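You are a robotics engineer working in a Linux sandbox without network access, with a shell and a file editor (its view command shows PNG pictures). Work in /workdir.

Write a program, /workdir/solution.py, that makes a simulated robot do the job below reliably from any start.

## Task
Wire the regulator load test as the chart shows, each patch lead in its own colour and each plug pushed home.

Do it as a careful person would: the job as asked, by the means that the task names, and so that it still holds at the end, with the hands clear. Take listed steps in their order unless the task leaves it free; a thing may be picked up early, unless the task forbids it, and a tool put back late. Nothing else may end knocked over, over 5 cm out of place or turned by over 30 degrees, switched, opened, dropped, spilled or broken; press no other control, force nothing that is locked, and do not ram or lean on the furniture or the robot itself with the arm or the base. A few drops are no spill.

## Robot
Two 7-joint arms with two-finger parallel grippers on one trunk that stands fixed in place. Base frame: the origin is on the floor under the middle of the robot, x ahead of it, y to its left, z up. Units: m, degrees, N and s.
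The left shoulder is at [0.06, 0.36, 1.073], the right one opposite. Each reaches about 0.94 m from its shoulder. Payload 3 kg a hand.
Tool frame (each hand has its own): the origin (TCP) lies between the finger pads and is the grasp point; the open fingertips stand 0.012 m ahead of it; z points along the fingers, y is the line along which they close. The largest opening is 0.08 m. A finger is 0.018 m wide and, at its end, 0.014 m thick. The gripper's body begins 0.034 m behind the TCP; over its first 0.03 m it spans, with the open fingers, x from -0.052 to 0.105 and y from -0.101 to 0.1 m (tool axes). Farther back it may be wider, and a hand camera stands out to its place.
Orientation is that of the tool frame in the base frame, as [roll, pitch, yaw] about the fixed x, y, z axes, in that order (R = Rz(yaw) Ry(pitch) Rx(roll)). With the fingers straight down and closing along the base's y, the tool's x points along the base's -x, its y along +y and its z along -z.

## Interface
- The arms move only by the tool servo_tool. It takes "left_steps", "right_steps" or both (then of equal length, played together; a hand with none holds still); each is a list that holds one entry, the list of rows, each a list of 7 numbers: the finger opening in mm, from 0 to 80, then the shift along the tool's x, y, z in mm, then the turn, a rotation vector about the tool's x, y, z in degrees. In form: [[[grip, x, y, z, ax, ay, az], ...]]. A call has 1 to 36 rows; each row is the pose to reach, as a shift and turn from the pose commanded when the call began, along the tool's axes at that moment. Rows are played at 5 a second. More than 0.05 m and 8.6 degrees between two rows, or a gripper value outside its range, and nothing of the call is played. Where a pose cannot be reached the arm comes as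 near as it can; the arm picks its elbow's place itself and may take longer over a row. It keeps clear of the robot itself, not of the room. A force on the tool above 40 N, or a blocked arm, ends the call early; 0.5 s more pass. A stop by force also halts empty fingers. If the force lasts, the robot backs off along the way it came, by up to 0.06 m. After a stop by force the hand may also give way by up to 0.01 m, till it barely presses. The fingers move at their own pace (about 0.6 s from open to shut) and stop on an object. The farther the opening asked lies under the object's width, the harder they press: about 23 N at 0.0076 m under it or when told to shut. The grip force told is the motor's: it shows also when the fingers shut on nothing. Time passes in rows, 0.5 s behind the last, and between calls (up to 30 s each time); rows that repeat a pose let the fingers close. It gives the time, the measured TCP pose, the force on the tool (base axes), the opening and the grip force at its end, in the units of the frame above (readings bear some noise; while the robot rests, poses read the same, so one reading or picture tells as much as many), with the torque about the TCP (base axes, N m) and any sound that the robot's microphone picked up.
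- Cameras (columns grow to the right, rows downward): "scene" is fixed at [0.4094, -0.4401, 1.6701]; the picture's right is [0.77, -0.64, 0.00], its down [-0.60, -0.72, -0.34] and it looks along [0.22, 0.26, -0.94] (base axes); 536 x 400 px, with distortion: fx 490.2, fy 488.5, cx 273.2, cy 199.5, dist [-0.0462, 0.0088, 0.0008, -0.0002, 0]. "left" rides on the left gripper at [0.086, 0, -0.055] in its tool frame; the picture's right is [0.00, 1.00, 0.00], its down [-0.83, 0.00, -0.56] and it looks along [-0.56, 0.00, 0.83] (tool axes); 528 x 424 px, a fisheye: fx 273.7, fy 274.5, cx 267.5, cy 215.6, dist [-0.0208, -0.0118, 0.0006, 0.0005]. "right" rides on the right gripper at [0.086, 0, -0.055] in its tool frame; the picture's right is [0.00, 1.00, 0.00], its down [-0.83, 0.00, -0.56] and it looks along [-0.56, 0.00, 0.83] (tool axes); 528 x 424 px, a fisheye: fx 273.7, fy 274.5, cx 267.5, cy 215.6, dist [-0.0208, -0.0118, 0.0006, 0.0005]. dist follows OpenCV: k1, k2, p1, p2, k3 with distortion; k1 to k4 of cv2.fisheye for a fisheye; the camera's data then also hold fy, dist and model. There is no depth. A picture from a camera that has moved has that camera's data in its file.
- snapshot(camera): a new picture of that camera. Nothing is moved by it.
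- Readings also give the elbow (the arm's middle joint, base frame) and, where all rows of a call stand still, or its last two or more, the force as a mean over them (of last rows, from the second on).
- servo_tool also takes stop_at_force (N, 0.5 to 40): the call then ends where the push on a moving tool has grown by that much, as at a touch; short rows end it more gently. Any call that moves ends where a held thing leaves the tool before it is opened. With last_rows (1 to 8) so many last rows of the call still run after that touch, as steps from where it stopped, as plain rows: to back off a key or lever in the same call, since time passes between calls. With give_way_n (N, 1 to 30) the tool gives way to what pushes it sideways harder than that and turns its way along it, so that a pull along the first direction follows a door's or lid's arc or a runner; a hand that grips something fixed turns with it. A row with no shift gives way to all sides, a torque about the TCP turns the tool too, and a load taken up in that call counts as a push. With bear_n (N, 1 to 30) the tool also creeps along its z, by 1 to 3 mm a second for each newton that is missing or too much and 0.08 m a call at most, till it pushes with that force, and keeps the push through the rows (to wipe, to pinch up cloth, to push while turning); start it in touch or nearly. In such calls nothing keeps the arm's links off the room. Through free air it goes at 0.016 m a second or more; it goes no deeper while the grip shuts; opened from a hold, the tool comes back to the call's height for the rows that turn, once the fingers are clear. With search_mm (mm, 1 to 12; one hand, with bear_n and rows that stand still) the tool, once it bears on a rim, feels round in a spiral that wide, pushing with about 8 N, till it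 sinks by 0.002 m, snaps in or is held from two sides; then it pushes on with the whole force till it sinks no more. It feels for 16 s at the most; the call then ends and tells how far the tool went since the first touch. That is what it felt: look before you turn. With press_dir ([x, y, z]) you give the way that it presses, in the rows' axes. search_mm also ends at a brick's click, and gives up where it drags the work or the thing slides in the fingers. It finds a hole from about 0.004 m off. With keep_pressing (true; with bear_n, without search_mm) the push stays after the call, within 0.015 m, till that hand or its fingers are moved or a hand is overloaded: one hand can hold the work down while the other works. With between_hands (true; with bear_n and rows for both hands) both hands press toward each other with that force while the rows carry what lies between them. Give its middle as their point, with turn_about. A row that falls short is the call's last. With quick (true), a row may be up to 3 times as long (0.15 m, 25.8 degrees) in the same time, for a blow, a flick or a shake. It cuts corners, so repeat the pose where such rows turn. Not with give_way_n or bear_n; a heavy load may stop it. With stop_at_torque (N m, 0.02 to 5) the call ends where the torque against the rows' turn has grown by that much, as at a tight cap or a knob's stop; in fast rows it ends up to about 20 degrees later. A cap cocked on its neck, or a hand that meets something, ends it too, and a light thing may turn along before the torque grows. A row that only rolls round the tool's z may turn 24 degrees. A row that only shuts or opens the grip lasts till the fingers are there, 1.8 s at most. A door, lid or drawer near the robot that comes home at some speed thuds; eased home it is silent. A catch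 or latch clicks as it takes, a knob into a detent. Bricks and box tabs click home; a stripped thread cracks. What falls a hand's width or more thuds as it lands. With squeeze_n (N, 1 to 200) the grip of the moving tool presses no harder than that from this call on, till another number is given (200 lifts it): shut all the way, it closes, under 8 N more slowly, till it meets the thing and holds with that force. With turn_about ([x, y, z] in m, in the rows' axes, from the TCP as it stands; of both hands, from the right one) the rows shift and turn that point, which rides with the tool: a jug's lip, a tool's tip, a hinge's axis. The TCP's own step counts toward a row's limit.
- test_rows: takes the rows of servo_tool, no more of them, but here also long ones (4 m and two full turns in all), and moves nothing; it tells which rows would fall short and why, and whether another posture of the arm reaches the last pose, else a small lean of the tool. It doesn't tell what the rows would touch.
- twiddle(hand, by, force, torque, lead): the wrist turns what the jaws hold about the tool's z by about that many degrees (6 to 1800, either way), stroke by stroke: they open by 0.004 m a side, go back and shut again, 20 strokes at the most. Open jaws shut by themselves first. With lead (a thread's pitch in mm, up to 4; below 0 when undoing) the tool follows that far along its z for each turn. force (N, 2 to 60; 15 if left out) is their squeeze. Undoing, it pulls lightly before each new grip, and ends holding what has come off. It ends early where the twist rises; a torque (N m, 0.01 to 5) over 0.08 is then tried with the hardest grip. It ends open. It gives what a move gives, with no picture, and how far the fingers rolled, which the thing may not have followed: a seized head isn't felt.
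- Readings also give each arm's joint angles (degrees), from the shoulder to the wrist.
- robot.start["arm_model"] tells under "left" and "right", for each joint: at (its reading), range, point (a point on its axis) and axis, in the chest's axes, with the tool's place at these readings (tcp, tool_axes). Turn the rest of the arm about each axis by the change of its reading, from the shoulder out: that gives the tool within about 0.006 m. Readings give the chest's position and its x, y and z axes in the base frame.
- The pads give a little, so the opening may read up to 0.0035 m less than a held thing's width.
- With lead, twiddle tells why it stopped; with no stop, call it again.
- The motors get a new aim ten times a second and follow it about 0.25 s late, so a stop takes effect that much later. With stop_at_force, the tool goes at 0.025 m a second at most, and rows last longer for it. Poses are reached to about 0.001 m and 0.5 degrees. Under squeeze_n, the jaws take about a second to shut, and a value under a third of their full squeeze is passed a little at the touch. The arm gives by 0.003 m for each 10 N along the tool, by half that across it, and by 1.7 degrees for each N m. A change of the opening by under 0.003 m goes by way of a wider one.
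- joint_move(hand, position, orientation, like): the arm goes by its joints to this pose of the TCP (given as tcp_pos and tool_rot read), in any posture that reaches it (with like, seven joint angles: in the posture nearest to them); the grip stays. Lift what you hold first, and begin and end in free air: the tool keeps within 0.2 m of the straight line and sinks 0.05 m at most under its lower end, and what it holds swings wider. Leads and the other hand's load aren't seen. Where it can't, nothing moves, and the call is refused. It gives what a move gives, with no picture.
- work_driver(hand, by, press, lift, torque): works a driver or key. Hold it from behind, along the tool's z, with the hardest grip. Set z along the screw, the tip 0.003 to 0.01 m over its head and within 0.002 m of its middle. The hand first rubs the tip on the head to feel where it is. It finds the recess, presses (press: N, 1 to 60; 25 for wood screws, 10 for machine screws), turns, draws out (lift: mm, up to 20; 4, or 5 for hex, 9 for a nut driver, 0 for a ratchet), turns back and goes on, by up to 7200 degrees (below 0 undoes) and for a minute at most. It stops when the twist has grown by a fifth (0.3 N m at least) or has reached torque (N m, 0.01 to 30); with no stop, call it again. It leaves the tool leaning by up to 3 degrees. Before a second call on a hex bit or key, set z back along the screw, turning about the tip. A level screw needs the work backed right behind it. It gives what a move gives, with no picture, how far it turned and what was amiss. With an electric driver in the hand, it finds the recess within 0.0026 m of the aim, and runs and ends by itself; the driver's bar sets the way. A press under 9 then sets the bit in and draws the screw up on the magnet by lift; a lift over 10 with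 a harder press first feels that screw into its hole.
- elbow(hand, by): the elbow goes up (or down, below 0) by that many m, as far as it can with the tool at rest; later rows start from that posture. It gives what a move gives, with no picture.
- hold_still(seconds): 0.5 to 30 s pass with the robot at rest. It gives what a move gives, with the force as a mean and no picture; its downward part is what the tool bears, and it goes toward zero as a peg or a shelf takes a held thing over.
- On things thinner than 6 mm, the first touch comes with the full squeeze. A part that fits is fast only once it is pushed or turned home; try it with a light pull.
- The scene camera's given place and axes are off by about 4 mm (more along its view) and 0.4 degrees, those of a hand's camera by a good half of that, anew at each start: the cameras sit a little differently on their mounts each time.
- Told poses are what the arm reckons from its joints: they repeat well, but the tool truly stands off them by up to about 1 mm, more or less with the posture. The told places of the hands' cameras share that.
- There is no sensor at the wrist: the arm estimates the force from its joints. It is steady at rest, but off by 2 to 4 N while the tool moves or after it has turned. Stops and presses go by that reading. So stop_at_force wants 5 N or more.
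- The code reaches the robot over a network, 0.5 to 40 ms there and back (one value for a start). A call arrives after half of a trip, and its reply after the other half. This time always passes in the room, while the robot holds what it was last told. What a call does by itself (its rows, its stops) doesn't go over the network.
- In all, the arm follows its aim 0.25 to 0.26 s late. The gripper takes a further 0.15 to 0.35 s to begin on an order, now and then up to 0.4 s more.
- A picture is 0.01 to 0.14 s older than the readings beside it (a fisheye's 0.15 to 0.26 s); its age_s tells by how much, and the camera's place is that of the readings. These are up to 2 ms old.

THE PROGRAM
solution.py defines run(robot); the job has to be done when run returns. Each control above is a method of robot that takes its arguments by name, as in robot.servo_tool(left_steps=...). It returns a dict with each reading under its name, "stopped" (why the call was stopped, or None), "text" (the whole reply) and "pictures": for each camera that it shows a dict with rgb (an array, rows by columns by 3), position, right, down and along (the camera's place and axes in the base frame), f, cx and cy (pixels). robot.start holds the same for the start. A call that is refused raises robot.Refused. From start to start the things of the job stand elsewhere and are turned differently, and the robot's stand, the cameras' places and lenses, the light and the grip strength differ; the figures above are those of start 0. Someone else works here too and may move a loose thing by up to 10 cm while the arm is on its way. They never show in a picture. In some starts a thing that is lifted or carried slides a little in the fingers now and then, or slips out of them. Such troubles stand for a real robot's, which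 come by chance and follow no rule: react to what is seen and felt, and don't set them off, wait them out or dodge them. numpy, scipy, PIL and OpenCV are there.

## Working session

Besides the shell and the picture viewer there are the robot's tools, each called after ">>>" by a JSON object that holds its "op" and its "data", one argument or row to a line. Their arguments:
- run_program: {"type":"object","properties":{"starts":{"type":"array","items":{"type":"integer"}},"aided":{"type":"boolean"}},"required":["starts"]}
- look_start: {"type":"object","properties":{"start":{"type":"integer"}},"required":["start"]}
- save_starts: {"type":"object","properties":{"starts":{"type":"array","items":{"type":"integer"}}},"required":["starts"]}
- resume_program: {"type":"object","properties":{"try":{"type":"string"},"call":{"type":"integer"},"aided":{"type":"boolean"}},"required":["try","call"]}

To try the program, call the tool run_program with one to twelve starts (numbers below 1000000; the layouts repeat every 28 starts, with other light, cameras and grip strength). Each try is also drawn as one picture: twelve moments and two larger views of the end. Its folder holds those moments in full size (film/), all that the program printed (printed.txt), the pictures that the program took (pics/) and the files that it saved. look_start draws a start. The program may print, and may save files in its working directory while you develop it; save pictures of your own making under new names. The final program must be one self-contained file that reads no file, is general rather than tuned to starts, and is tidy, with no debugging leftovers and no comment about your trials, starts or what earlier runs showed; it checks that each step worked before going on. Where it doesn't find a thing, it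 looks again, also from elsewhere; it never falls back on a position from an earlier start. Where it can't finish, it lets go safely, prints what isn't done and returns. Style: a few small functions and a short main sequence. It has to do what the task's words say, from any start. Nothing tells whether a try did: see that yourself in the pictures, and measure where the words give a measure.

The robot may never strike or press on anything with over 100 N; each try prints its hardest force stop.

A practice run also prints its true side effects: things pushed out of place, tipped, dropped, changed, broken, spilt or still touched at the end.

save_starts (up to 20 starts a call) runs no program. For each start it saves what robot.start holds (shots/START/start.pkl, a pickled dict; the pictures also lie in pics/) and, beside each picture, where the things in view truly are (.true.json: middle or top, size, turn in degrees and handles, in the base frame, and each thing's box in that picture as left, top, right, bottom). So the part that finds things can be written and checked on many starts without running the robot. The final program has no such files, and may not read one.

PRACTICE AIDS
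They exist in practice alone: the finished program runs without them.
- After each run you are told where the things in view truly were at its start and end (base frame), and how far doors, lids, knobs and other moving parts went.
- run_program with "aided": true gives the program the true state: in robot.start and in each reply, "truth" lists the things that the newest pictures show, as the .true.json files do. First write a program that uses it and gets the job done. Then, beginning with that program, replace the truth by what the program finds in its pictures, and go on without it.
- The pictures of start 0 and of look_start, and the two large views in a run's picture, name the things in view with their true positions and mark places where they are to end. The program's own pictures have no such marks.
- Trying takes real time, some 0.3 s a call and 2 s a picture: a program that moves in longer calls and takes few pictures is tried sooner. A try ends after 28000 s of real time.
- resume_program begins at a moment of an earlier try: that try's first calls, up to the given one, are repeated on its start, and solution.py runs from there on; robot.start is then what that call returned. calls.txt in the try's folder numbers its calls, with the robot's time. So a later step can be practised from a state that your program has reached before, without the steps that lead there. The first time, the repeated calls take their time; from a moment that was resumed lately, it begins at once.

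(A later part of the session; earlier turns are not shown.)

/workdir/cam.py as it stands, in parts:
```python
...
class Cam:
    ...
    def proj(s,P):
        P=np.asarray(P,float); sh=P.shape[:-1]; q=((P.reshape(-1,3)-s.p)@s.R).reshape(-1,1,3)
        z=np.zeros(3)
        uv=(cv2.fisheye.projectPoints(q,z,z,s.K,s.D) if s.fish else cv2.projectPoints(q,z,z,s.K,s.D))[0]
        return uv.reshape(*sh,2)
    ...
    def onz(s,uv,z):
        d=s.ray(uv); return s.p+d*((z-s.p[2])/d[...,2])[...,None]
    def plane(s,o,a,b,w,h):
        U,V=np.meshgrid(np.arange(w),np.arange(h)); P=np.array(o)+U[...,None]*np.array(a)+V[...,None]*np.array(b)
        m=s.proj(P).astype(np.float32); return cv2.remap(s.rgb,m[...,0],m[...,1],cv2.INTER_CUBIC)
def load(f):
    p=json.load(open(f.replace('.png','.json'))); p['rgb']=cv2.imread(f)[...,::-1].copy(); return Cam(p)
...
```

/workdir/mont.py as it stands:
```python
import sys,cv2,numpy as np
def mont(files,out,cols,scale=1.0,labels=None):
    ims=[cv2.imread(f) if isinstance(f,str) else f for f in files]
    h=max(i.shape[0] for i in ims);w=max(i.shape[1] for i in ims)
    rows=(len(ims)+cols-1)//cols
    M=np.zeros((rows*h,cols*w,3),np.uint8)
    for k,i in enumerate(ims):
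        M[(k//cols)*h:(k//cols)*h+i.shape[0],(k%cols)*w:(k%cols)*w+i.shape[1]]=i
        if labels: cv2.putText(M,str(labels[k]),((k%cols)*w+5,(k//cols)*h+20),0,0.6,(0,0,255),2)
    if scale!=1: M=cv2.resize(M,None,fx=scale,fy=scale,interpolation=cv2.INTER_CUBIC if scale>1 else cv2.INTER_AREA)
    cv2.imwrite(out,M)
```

View /workdir/v/a.png

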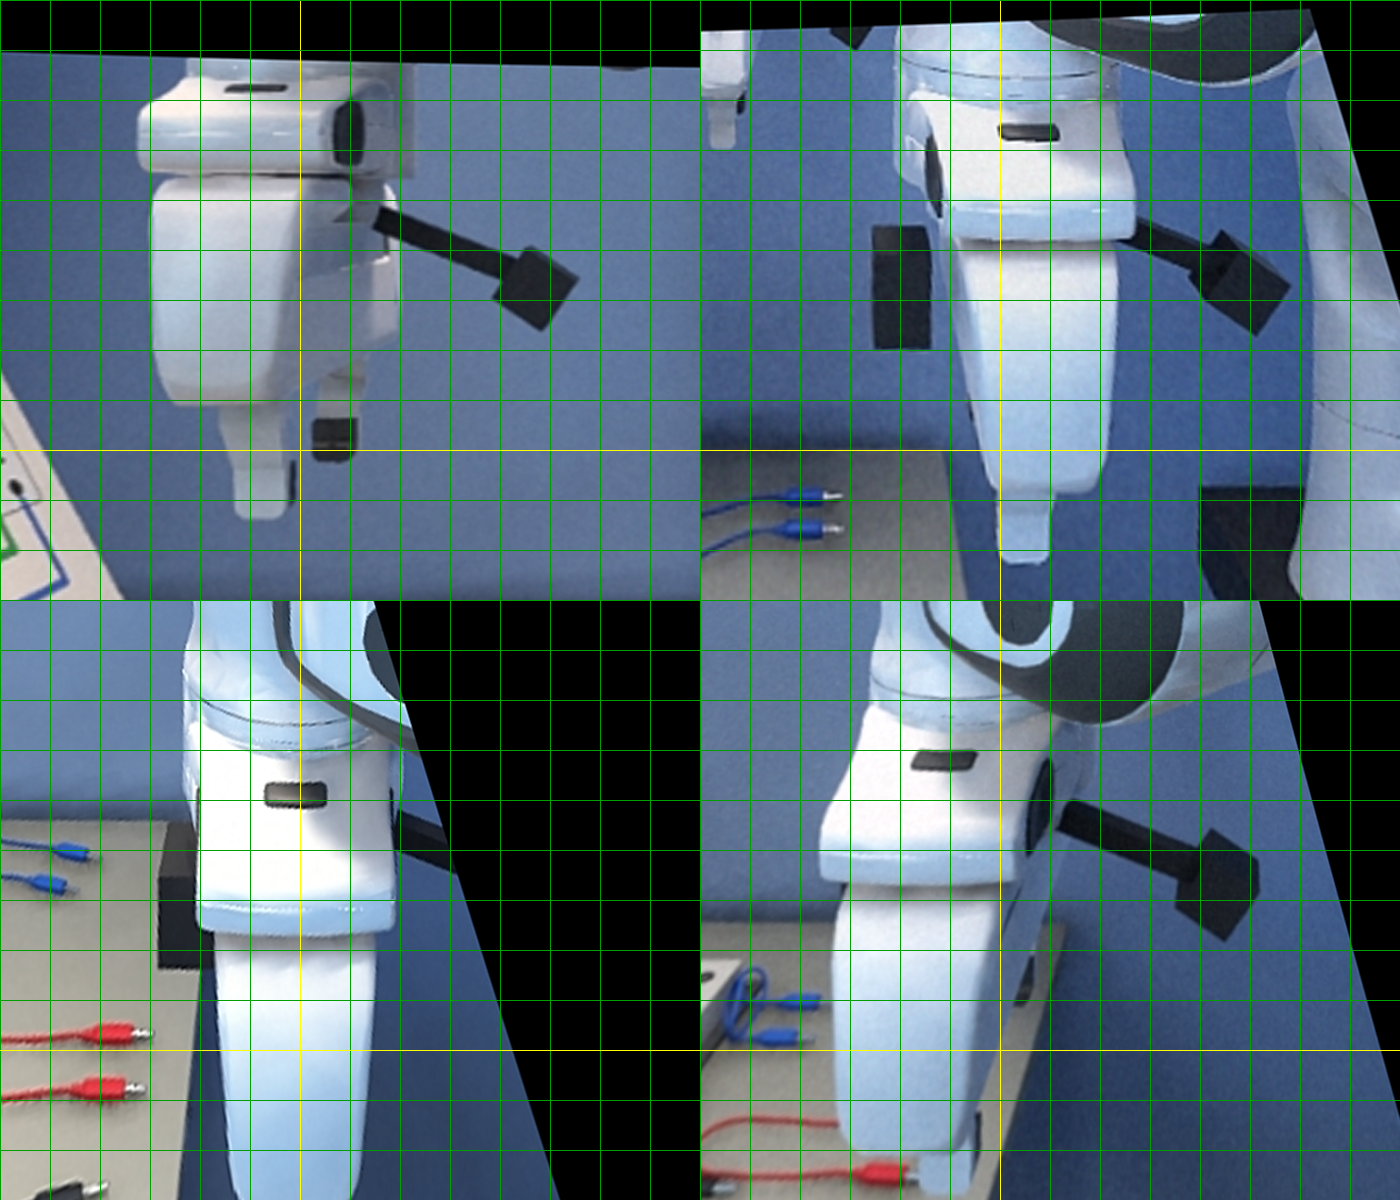

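```bash
cd /workdir; cat > lib0.py <<'E'
import numpy as np, cv2, time
from scipy.spatial.transform import Rotation as Rot
DOWN=np.diag([-1.,1,-1])
def rot(ax,deg): return Rot.from_euler(ax,deg,degrees=True).as_matrix()
class Arm:
    def __init__(s,robot,side):
        s.robot,s.side=robot,side; s.read(robot.start); s.grip=80; s.cp,s.cR=s.p.copy(),s.R.copy()
    def read(s,r):
        s.last=r; s.p=np.array(r[s.side+'_tcp_pos']); s.R=rot('xyz',r[s.side+'_tool_rot']); s.gap=r[s.side+'_finger_gap']; s.F=np.array(r[s.side+'_contact_force']); s.q=r[s.side+'_joint angles']
    def go(s,p=None,R=None,grip=None,step=0.035,turn=7,hold=0,say=True,**kw):
        p=s.cp if p is None else np.array(p,float); R=s.cR if R is None else R
        if grip is not None: s.grip=grip
        d=s.cR.T@(p-s.cp); w=Rot.from_matrix(s.cR.T@R).as_rotvec(degrees=True)
        n=int(max(1,np.ceil(np.linalg.norm(d)/step),np.ceil(np.linalg.norm(w)/turn))); n=min(n,36-hold)
        rows=[[float(s.grip),*map(float,d*1000*k/n),*map(float,w*k/n)] for k in list(range(1,n+1))+[n]*hold]
        r=s.robot.servo_tool(**{s.side+'_steps':[rows]},**kw); s.read(r)
        e=s.p-p; ew=Rot.from_matrix(s.R@R.T).as_rotvec(degrees=True)
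        if r['stopped'] or 'bear_n' in kw: s.cp,s.cR=s.p.copy(),s.R.copy()
        else: s.cp,s.cR=p.copy(),R.copy()
        if say: print(s.side,'t',r['time_s'],'p',s.p,'err',(e*1000).round(1),ew.round(1),'F',s.F,'gap',s.gap,r[s.side+'_grasp_force'],'q',s.q,r['stopped'])
        return r
    def snap(s):
        return s.robot.snapshot(camera=s.side)['pictures'][s.side]
E
cat lib0.py > solution.py; cat >> solution.py <<'E'
def run(robot):
    L,R=Arm(robot,'left'),Arm(robot,'right')
    r=L.go([0.45,0.25,1.05]); print(r['text']); print(list(r.keys()),list(r['pictures'].keys()))
    for y in [-0.12,-0.28,-0.44]:
        R.go([0.62,y,0.92],DOWN); R.snap()
    for y in [-0.44,-0.33,-0.22,-0.11]:
        R.go([0.72,y,0.84],DOWN); R.snap()
    r=robot.snapshot(camera='right'); print(r['text'])
    R.go([0.66,-0.25,0.86],rot('z',45)@DOWN); R.snap()
    R.go([0.66,-0.3,0.86],rot('z',-45)@DOWN); R.snap()
    R.go([0.66,-0.3,0.88],rot('y',-40)@DOWN); R.snap()
    R.go([0.70,-0.3,0.85],rot('y',-40)@DOWN); R.snap()
    R.go([0.53,-0.2,0.85],DOWN)
    R.go([0.56,-0.18,0.78],DOWN); R.snap()
    R.go([0.49,-0.2,0.78],DOWN); R.snap()
    R.go([0.45,-0.2,0.77],DOWN); R.snap()
    R.go([0.50,-0.23,0.80],rot('z',90)@DOWN)
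    R.go([0.50,-0.23,0.77],rot('z',90)@DOWN); R.snap()
    R.go([0.55,-0.2,0.92],DOWN,grip=12); R.snap()
    L.go([0.55,0.0,0.92],rot('z',-90)@rot('y',-30)@DOWN)
    L.go([0.55,-0.06,0.90],rot('z',-90)@rot('y',-45)@DOWN); L.snap()
    R.go(grip=0); R.snap()
    robot.snapshot(camera='scene')
E
```

```text
(no output)
```

>>> {"op": "run_program", "data": {
  "starts": [0],
  "aided": true
}}

```text
start 0: the program ran to its end; ended at 40 s after 42 calls; force stops 0; side effects: none; picture: runs/004_start0/film.png
truly, at the start (base frame, m): yellow patch lead middle [0.675, -0.072, 0.767]; yellow patch plug middle [0.636, -0.048, 0.756], turned -93.0 degrees; yellow patch plug middle [0.634, -0.092, 0.756], turned -92.0 degrees; green patch lead middle [0.593, -0.174, 0.753]; green patch plug middle [0.497, -0.157, 0.756], turned -86.0 degrees; green patch plug middle [0.5, -0.201, 0.756], turned -86.0 degrees; black patch lead middle [0.655, -0.264, 0.757]; black patch plug middle [0.571, -0.237, 0.756], turned -65.0 degrees; black patch plug middle [0.589, -0.277, 0.756], turned -65.0 degrees; red patch lead middle [0.584, -0.413, 0.753]; red patch plug middle [0.512, -0.347, 0.756], turned -119.0 degrees; red patch plug middle [0.491, -0.386, 0.756], turned -119.0 degrees; blue patch lead middle [0.668, -0.459, 0.759]; blue patch plug middle [0.595, -0.471, 0.756], turned -60.0 degrees; blue patch plug middle [0.617, -0.509, 0.756], turned -60.0 degrees; logic analyser middle [0.59, 0.13, 0.758], turned 7.0 degrees
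truly, at the end (base frame, m): yellow patch lead middle [0.675, -0.072, 0.767]; yellow patch plug middle [0.636, -0.048, 0.756], turned -93.0 degrees; yellow patch plug middle [0.634, -0.092, 0.756], turned -92.0 degrees; green patch lead middle [0.593, -0.174, 0.753]; green patch plug middle [0.497, -0.157, 0.756], turned -86.0 degrees; green patch plug middle [0.5, -0.201, 0.756], turned -86.0 degrees; black patch lead middle [0.655, -0.264, 0.757]; black patch plug middle [0.571, -0.237, 0.756], turned -65.0 degrees; black patch plug middle [0.589, -0.277, 0.756], turned -65.0 degrees; red patch lead middle [0.584, -0.413, 0.753]; red patch plug middle [0.512, -0.347, 0.756], turned -119.0 degrees; red patch plug middle [0.491, -0.386, 0.756], turned -119.0 degrees; blue patch lead middle [0.668, -0.459, 0.759]; blue patch plug middle [0.595, -0.471, 0.756], turned -60.0 degrees; blue patch plug middle [0.617, -0.509, 0.756], turned -60.0 degrees; logic analyser middle [0.59, 0.13, 0.758], turned 7.0 degrees
truly, parts that move: brown kit box right front ear turns from 90 (shut) to 0 (open) degrees: -0 at the start, -0 to -0 on the way, -0 at the end
6, -4.7, 43.8, 14.9] None
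right t 13.4 p [ 0.7201 -0.1104  0.84  ] err [ 0.1 -0.4  0. ] [-0.1  0.  -0.1] F [-1.3 -0.5  0.1] gap 0.0801 0.1 q [16.0, 44.0, 5.8, 88.3, -5.5, 48.0, 23.9] None
taken
right t 15.4 p [ 0.6596 -0.2491  0.8598] err [-0.4  0.9 -0.2] [0.3 0.  0.4] F [ 0.8  0.1 -2.1] gap 0.0801 0.1 q [-3.3, 28.1, 14.0, 114.1, -10.0, 39.0, -28.4] None
right t 18.5 p [ 0.6595 -0.2997  0.8603] err [-0.5  0.3  0.3] [-0.2  0.1 -0. ] F [ 0.4  0.6 -0.3] gap 0.0801 0.0 q [9.2, 26.3, -3.5, 115.8, 2.1, 38.0, 49.4] None
right t 21.0 p [ 0.6602 -0.2994  0.88  ] err [0.2 0.6 0. ] [-0.   0.   0.1] F [-1.4 -1.8  1.7] gap 0.0801 0.1 q [35.7, 29.5, -35.2, 135.7, -25.9, -23.4, 37.9] None
right t 22.0 p [ 0.6994 -0.2991  0.8496] err [-0.6  0.9 -0.4] [-0.1  0.1  0. ] F [-0.8 -0.7 -0.2] gap 0.0801 0.0 q [28.7, 37.1, -29.2, 126.2, -27.2, -22.4, 40.0] None
right t 23.8 p [ 0.5297 -0.2001  0.8497] err [-0.3 -0.1 -0.3] [ 0.1 -0.1  0.1] F [-0.1 -2.9 -0.7] gap 0.0801 0.1 q [-2.2, 15.2, 19.8, 138.2, -10.8, 27.9, 26.4] None
right t 24.9 p [ 0.5599 -0.1793  0.7794] err [-0.1  0.7 -0.6] [-0.   0.2  0.1] F [-1.3 -0.7  0.9] gap 0.0801 0.1 q [3.6, 29.6, 14.3, 128.9, -17.6, 23.5, 32.2] None
right t 26.0 p [ 0.4897 -0.2006  0.7804] err [-0.3 -0.6  0.4] [ 0.1 -0.1  0.1] F [-0.2  0.4  1. ] gap 0.0801 0.1 q [3.5, 22.2, 13.5, 143.3, -18.6, 15.7, 33.9] None
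right t 27.0 p [ 0.4503 -0.2     0.7704] err [0.3 0.  0.4] [ 0.1 -0.1  0.1] F [-0.6  1.8  0.4] gap 0.0801 0.1 q [6.8, 20.8, 11.1, 149.3, -20.8, 10.9, 37.6] None
right t 30.1 p [ 0.5001 -0.2298  0.7998] err [ 0.1  0.2 -0.2] [-0.1  0.1  0.2] F [1.6 0.2 0.5] gap 0.0801 0.0 q [-23.0, 22.9, 33.8, 142.4, -35.3, 22.1, -48.3] None
right t 30.8 p [ 0.4998 -0.2298  0.7697] err [-0.2  0.2 -0.3] [-0.1 -0.   0. ] F [ 0.8 -1.2  0.3] gap 0.0801 0.1 q [-18.2, 27.6, 27.8, 140.5, -41.2, 19.2, -43.6] None
right t 34.1 p [ 0.55   -0.2004  0.9198] err [ 0.  -0.4 -0.2] [ 0.2 -0.1  0. ] F [-1.2  0.2  1.1] gap 0.0119 0.0 q [-11.5, 8.6, 29.3, 133.9, -6.6, 38.6, 22.7] None
left t 37.5 p [ 5.502e-01 -1.000e-04  9.201e-01] err [ 0.2 -0.1  0.1] [-0.3 -0.1 -0.2] F [ 3.1  0.9 -0.9] gap 0.0801 0.0 q [41.7, 18.1, -8.6, 122.1, 54.4, 34.5, -100.9] None
left t 38.6 p [ 0.55   -0.0609  0.9004] err [ 0.  -0.9  0.4] [ 0.  -0.1  0.2] F [ 1.9  0.5 -1.4] gap 0.0801 0.2 q [38.5, 25.0, -2.2, 116.1, 79.5, 35.9, -120.0] None
right t 39.5 p [ 0.5501 -0.2004  0.9199] err [ 0.1 -0.4 -0.1] [ 0.2 -0.1  0. ] F [ 0.  -0.1  0.4] gap 0.0 18.2 q [-11.5, 8.6, 29.3, 133.9, -6.5, 38.6, 22.6] None
```

```bash
cd /workdir; ls runs/004_start0 runs/004_start0/pics | head -80; head -32 runs/004_start0/printed.txt; head -8 runs/004_start0/calls.txt
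```

```text
runs/004_start0:
calls.txt
film
film.png
pics
printed.txt
solution.py

runs/004_start0/pics:
000_left.json
000_left.png
000_right.json
000_right.png
000_scene.json
000_scene.png
004_right.json
004_right.png
006_right.json
006_right.png
008_right.json
008_right.png
010_right.json
010_right.png
013_right.json
013_right.png
015_right.json
015_right.png
017_right.json
017_right.png
018_right.json
018_right.png
020_right.json
020_right.png
023_right.json
023_right.png
025_right.json
025_right.png
027_right.json
027_right.png
031_right.json
031_right.png
033_right.json
033_right.png
035_right.json
035_right.png
039_right.json
039_right.png
041_right.json
041_right.png
045_left.json
045_left.png
047_right.json
047_right.png
048_scene.json
048_scene.png
left t 2.4 p [0.4494 0.2499 1.05  ] err [-0.6 -0.1  0. ] [-0.2 -0.1 -0.1] F [ 1.3 -1.1 -0.9] gap 0.0801 0.1 q [25.6, -24.0, -9.5, 146.4, -4.3, 57.2, 19.2] None
time_s: 2.4
left_tcp_pos: [0.4494, 0.2499, 1.05]
left_tool_rot: [-179.8, 0.1, 179.9]
left_contact_force: [1.3, -1.1, -0.9]
left_ft_torque: [0.24, 0.13, 0.08]
left_finger_gap: 0.0801
left_grasp_force: 0.1
left_joint angles: [25.6, -24.0, -9.5, 146.4, -4.3, 57.2, 19.2]
left_elbow: [0.0171, 0.396, 1.395]
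right_tcp_pos: [0.3952, -0.3609, 1.0669]
right_tool_rot: [180.0, 0.0, -180.0]
right_contact_force: [0.2, -0.2, 0.0]
right_ft_torque: [0.07, -0.01, 0.16]
right_finger_gap: 0.0801
right_grasp_force: 0.2
right_joint angles: [-1.0, -38.8, 0.8, 155.2, 0.6, 63.6, -0.7]
right_elbow: [-0.0729, -0.3569, 1.3708]
left joints allow a turn about the tool's z of: [270.0, -110.0]
chest position: [0.0001, -0.0001, 1.0731]
chest axes: [[1.0, 0.0, -0.0001], [0.0, 1.0, 0.0001], [0.0001, -0.0001, 1.0]]
['stopped', 'text', 'time_s', 'left_tcp_pos', 'left_tool_rot', 'left_contact_force', 'left_ft_torque', 'left_finger_gap', 'left_grasp_force', 'left_joint angles', 'left_elbow', 'right_tcp_pos', 'right_tool_rot', 'right_contact_force', 'right_ft_torque', 'right_finger_gap', 'right_grasp_force', 'right_joint angles', 'right_elbow', "left joints allow a turn about the tool's z of", 'chest position', 'chest axes', 'truth', 'pictures'] []
right t 5.1 p [ 0.6191 -0.1196  0.9196] err [-0.9  0.4 -0.4] [-0.1  0.2  0. ] F [-1.4 -1.4  0.3] gap 0.0801 0.0 q [10.2, 21.7, 13.7, 113.5, -7.1, 45.8, 28.0] None
right t 6.6 p [ 0.6198 -0.2793  0.92  ] err [-0.2  0.7  0. ] [0.1 0.  0.1] F [-0.7 -0.4 -0.5] gap 0.0801 0.1 q [-1.3, 14.9, 9.6, 123.5, -3.4, 41.9, 10.4] None
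right t 8.1 p [ 0.6197 -0.44    0.9195] err [-0.3  0.  -0.5] [0.2 0.1 0.1] F [-1.2  0.3 -0.6] gap 0.0801 0.1 q [-11.9, 14.7, 3.8, 123.4, -1.2, 41.9, -7.4] None
right t 9.4 p [ 0.7195 -0.4398  0.8393] err [-0.5  0.2 -0.7] [ 0.   0.2 -0. ] F [-2.2 -0.7  0.7] gap 0.0801 0.0 q [-9.8, 37.4, 3.1, 100.2, -2.8, 42.7, -5.2] None
right t 10.8 p [ 0.72   -0.3306  0.8395] err [ 0.  -0.6 -0.5] [-0.1  0.  -0.1] F [-0.7 -2.2 -0.3] gap 0.0801 0.1 q [-1.1, 36.7, 4.1, 101.4, -3.8, 42.0, 5.1] None
right t 12.1 p [ 0.72   -0.2201  0.8398] err [ 0.  -0.1 -0.2] [-0.1  0.1 -0.1] F [ 0.8 -0.6 -0.4] gap 0.0801 0.1 q [7.5, 38.9, 5.0, 97.6, -4.7, 43.8, 14.9] None
right t 13.4 p [ 0.7201 -0.1104  0.84  ] err [ 0.1 -0.4  0. ] [-0.1  0.  -0.1] F [-1.3 -0.5  0.1] gap 0.0801 0.1 q [16.0, 44.0, 5.8, 88.3, -5.5, 48.0, 23.9] None
taken
right t 15.4 p [ 0.6596 -0.2491  0.8598] err [-0.4  0.9 -0.2] [0.3 0.  0.4] F [ 0.8  0.1 -2.1] gap 0.0801 0.1 q [-3.3, 28.1, 14.0, 114.1, -10.0, 39.0, -28.4] None
right t 18.5 p [ 0.6595 -0.2997  0.8603] err [-0.5  0.3  0.3] [-0.2  0.1 -0. ] F [ 0.4  0.6 -0.3] gap 0.0801 0.0 q [9.2, 26.3, -3.5, 115.8, 2.1, 38.0, 49.4] None
1 2.4 s servo_tool
2 5.1 s servo_tool
3 5.1 s snapshot
4 6.6 s servo_tool
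5 6.6 s snapshot
6 8.1 s servo_tool
7 8.1 s snapshot
8 9.4 s servo_tool
```

```bash
cd /workdir; python3 -c "
from mont import *
d='runs/004_start0/pics/'
n=['006_right','015_right','017_right','025_right','027_right','033_right','035_right','039_right','041_right','045_left','047_right','048_scene']
mont([d+x+'.png' for x in n],'v/a.png',3,1.15,n)
"
```

```text
(no output)
```

View /workdir/v/a.png

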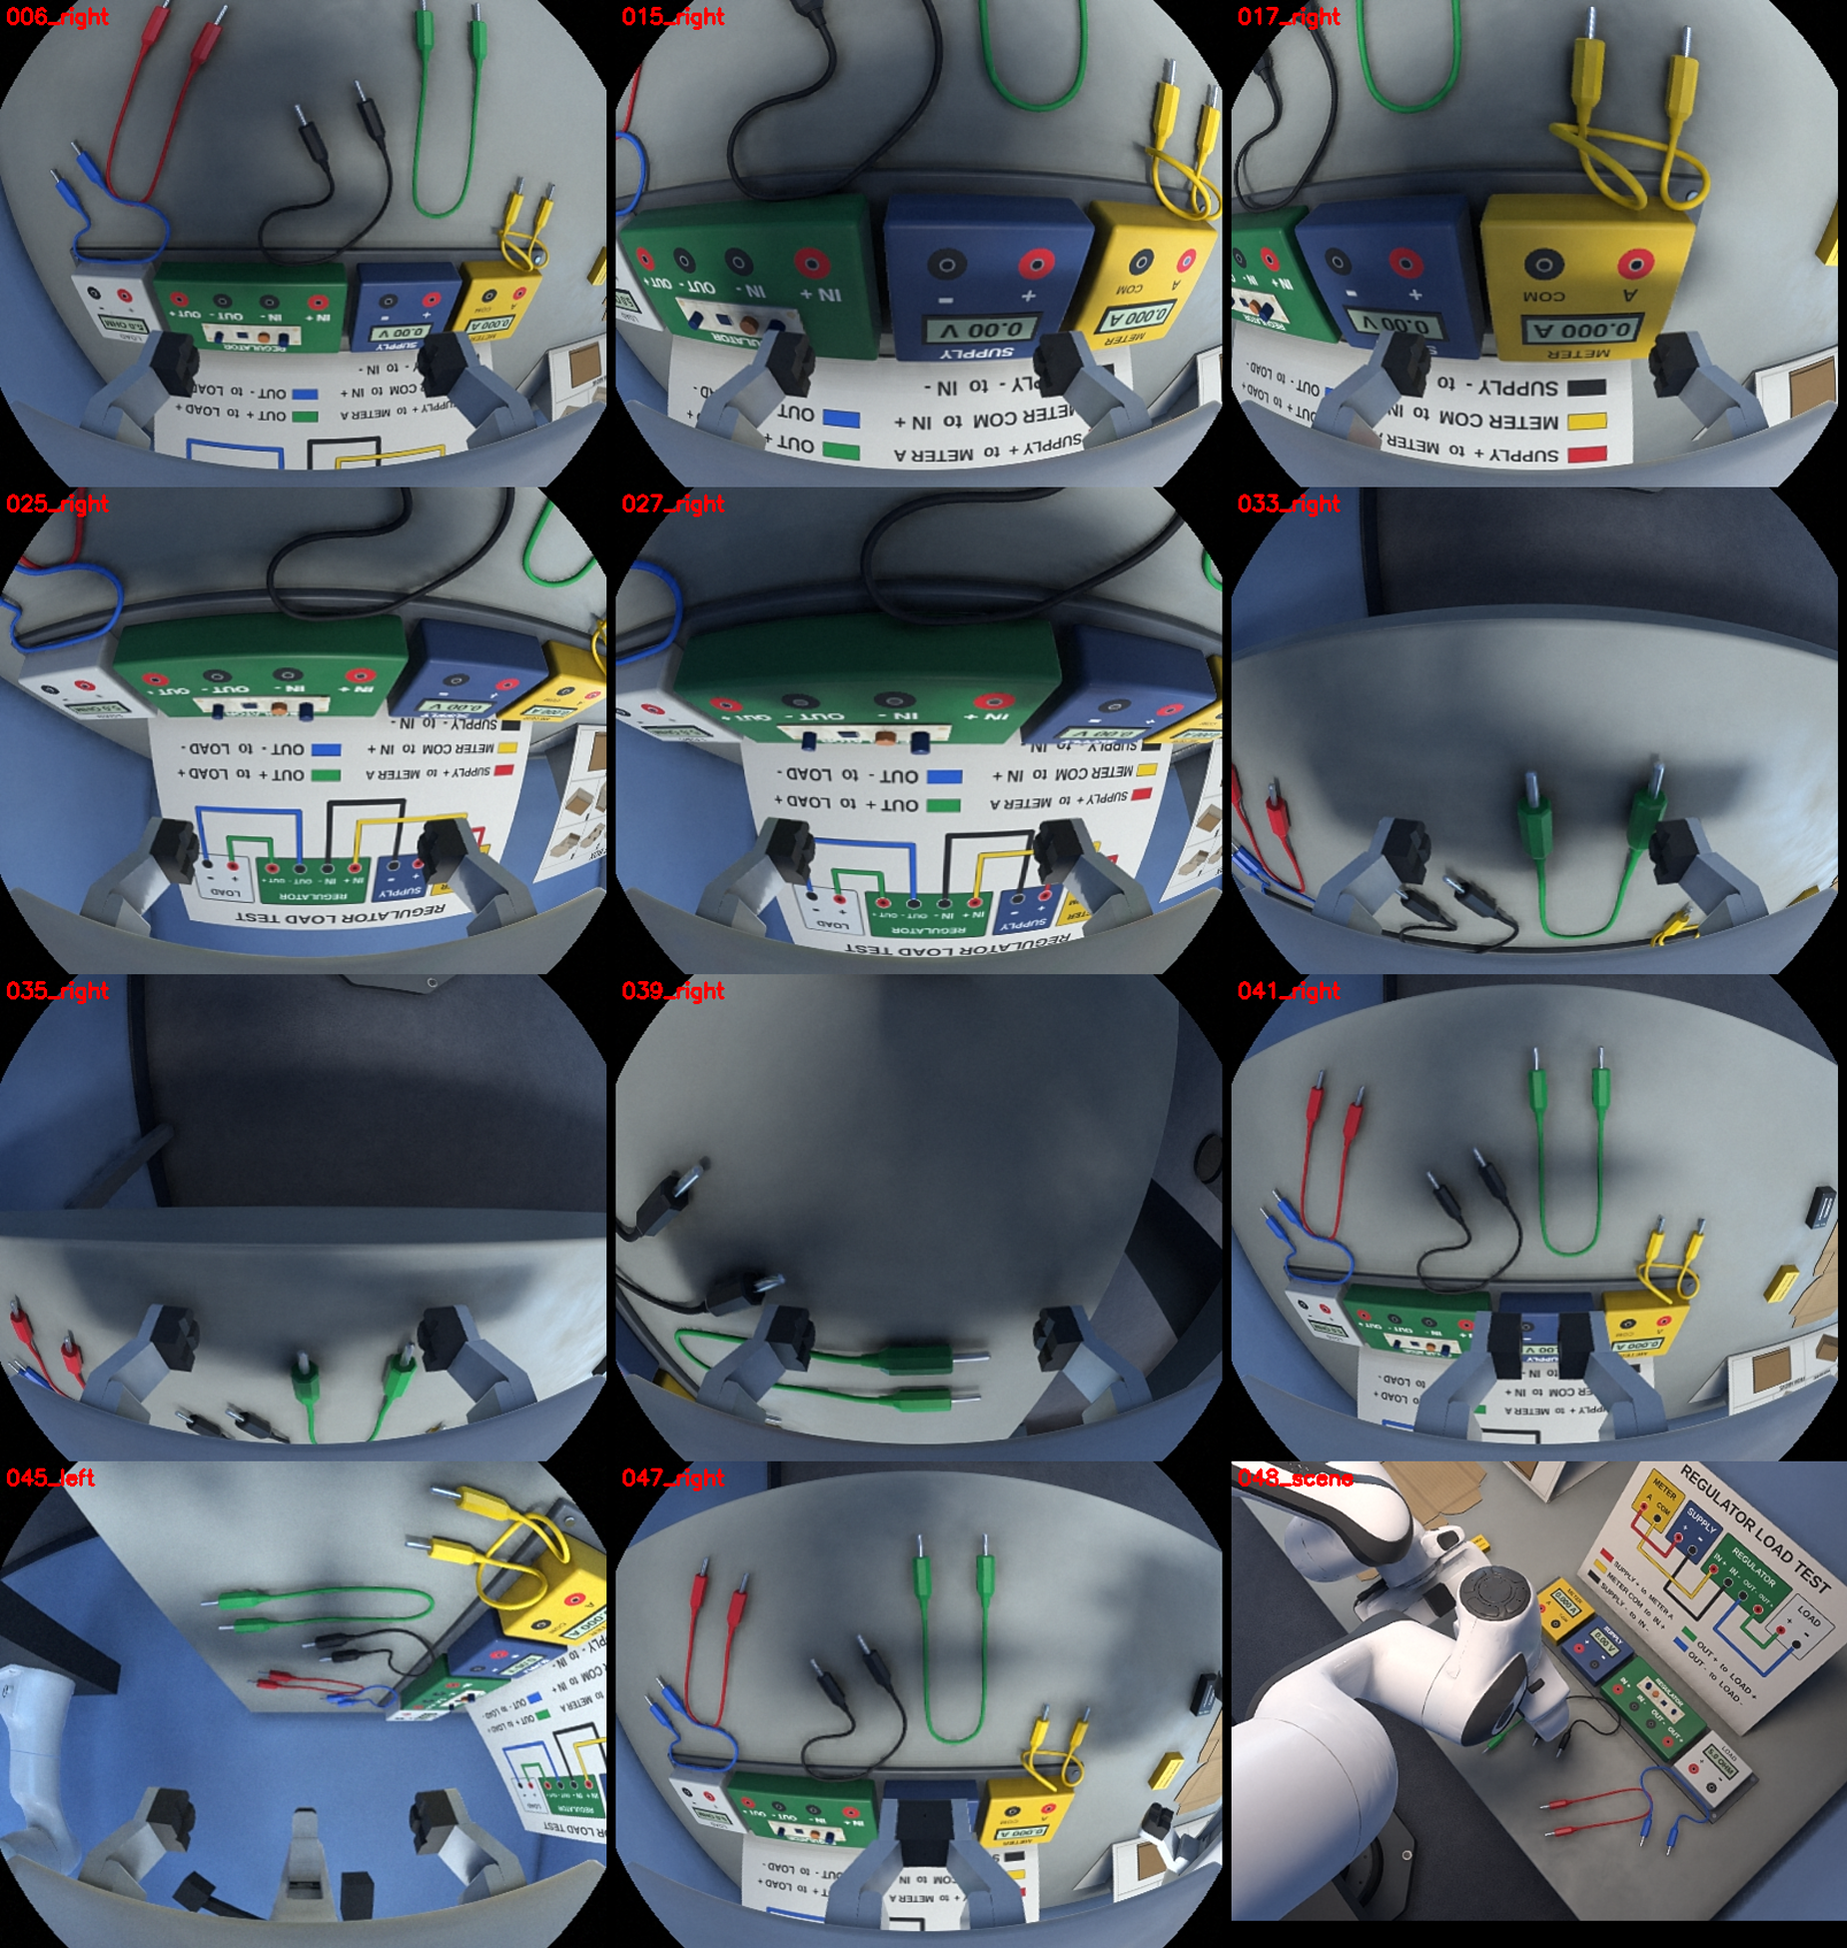

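```bash
cd /workdir; cat > meas1.py <<'E'
from cam import *; from mont import *
from scipy.optimize import least_squares
d='runs/004_start0/pics/'
names=['004','006','008','010','013','015','017','020','023','025','027','041']
cams=[load(d+n+'_right.png') for n in names]
def reds(c):
    f=c.rgb.astype(np.float32); m=(f[...,0]>1.7*f[...,1])&(f[...,0]>1.4*f[...,2])&(f[...,0]>70)
    cs,_=cv2.findContours(m.astype(np.uint8),cv2.RETR_EXTERNAL,cv2.CHAIN_APPROX_NONE); out=[]
    for k in cs:
        if len(k)<20: continue
        P=c.onz(k[:,0,:].astype(float),0.785)
        (x,y),(a,b),_=cv2.fitEllipse((P[:,:2]*1000).astype(np.float32))
        if 8<a<18 and 8<b<18 and 690<x<740: out.append((x/1000,y/1000,a,b,c.proj([x/1000,y/1000,0.785])))
    return out
obs=[];ys=[]
for i,c in enumerate(cams):
    for x,y,a,b,uv in reds(c):
        j=next((j for j,v in enumerate(ys) if abs(v-y)<0.02),None)
        if j is None: ys.append(y); j=len(ys)-1
        obs.append((i,j,uv))
    print(names[i],[(round(x,4),round(y,4),round(a,1),round(b,1)) for x,y,a,b,_ in reds(c)])
import copy
def adj(c,v):
    c=copy.copy(c); c.p=c.p+c.R@v[:3]; c.R=c.R@Rot.from_rotvec(v[3:6]).as_matrix(); return c
def res(v):
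    P=v[6:].reshape(-1,3)
    return np.concatenate([adj(cams[i],v).proj(P[j])-uv for i,j,uv in obs]+[v[:3]/0.002*.3,v[3:6]/0.005*.3])
v0=np.r_[np.zeros(6),np.array([[0.715,y,0.785] for y in ys]).ravel()]
r=least_squares(res,v0,loss='soft_l1',x_scale=0.001)
print(r.x[:3]*1000,np.degrees(r.x[3:6]));print(r.x[6:].reshape(-1,3)); print(np.sqrt(np.mean(r.fun**2)))
np.save('cal0.npy',r.x[:6])
z=r.x[6:].reshape(-1,3)[:,2].mean()
ims=[]
for i in [0,1,2]:
    k=0.00025
    im=adj(cams[i],r.x).plane([0.80,-0.06,z],[0,-k,0],[-k,0,0],1880,520)[...,::-1].copy()
    for g in range(0,1880,40): cv2.line(im,(g,0),(g,10 if g%200 else 25),(0,0,255),1)
    for g in range(0,520,40): cv2.line(im,(0,g),(15,g),(0,0,255),1)
    ims.append(im)
mont(ims,'v/a.png',1)
ims=[]
for n,c0,yaw in [('017',[0.634,-0.092,0.756],-92),('033',[0.5,-0.201,0.756],-86),('039',[0.5,-0.201,0.756],-86),('031',[0.5,-0.201,0.756],-86)]:
    c=adj(load(d+n+'_right.png'),r.x); a=np.radians(yaw+90); u=np.array([np.cos(a),np.sin(a),0]); w=np.cross(np.array(c0)-c.p,u); w/=np.linalg.norm(w); k=0.0001
    im=c.plane(c0-u*0.04-w*0.015,u*k,w*k,800,300)[...,::-1].copy()
    for g in range(0,800,10): cv2.line(im,(g,0),(g,10 if g%50 else 25),(0,0,255),1)
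    for g in range(0,300,10): cv2.line(im,(0,g),(10 if g%50 else 25,g),(0,0,255),1)
    ims.append(im)
mont(ims,'v/b.png',2)
E
python3 meas1.py
```

```text
004 [(0.7209, -0.0686, 16.2, 16.6), (0.7204, -0.1734, 16.3, 16.6), (0.7198, -0.2746, 15.2, 15.9), (0.7193, -0.3975, 13.9, 15.4)]
006 [(0.7183, -0.2703, 16.0, 16.0), (0.7187, -0.1697, 15.6, 16.4), (0.718, -0.3929, 15.8, 15.9), (0.7179, -0.4532, 14.6, 15.4), (0.7186, -0.0658, 14.9, 15.5)]
008 [(0.7197, -0.3908, 15.7, 16.0), (0.7196, -0.451, 15.2, 15.6), (0.7197, -0.2682, 14.7, 15.7), (0.7198, -0.1679, 13.1, 15.1)]
010 [(0.7195, -0.2681, 15.0, 15.6), (0.7192, -0.39, 16.5, 16.5), (0.7189, -0.4501, 15.9, 16.0)]
013 [(0.7185, -0.1674, 15.2, 15.8), (0.7182, -0.2689, 16.6, 16.7), (0.7172, -0.3924, 15.0, 15.4), (0.7172, -0.4533, 16.2, 16.4)]
015 [(0.7184, -0.0634, 15.7, 16.2), (0.718, -0.1686, 17.0, 17.0), (0.7176, -0.2709, 16.5, 16.7), (0.7172, -0.3952, 15.6, 16.4)]
017 [(0.719, -0.0669, 16.9, 17.0), (0.7186, -0.1727, 16.7, 16.8), (0.7182, -0.2755, 15.9, 16.5)]
020 [(0.7182, -0.1667, 15.3, 16.4), (0.7183, -0.2689, 16.1, 16.5), (0.7183, -0.3921, 16.1, 16.5)]
023 [(0.718, -0.4575, 14.5, 15.9), (0.7181, -0.3962, 16.1, 16.5), (0.7184, -0.2721, 16.4, 16.6), (0.7187, -0.1704, 16.4, 16.9)]
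025 [(0.7215, -0.4561, 14.0, 16.1), (0.7223, -0.1648, 15.6, 16.7), (0.7216, -0.3946, 16.0, 16.6), (0.7222, -0.2688, 16.5, 16.7)]
027 [(0.727, -0.1596, 15.9, 17.4), (0.7242, -0.4623, 13.4, 16.4), (0.7248, -0.3985, 16.8, 17.4), (0.7259, -0.2683, 17.4, 17.7)]
041 [(0.7182, -0.2735, 14.8, 15.4), (0.7193, -0.0695, 14.6, 15.8), (0.7179, -0.3951, 13.9, 15.0), (0.7174, -0.4552, 12.2, 13.7)]
[-0.93022061 -1.35761793 -0.83998029] [-0.07518778  0.36250747 -0.18668258]
[[ 0.71349817 -0.06894907  0.78960772]
 [ 0.71437024 -0.1705135   0.78812267]
 [ 0.71504706 -0.27025512  0.78750402]
 [ 0.7150117  -0.39102959  0.78767937]
 [ 0.71467681 -0.44987191  0.78809992]]
0.592457225942655
```

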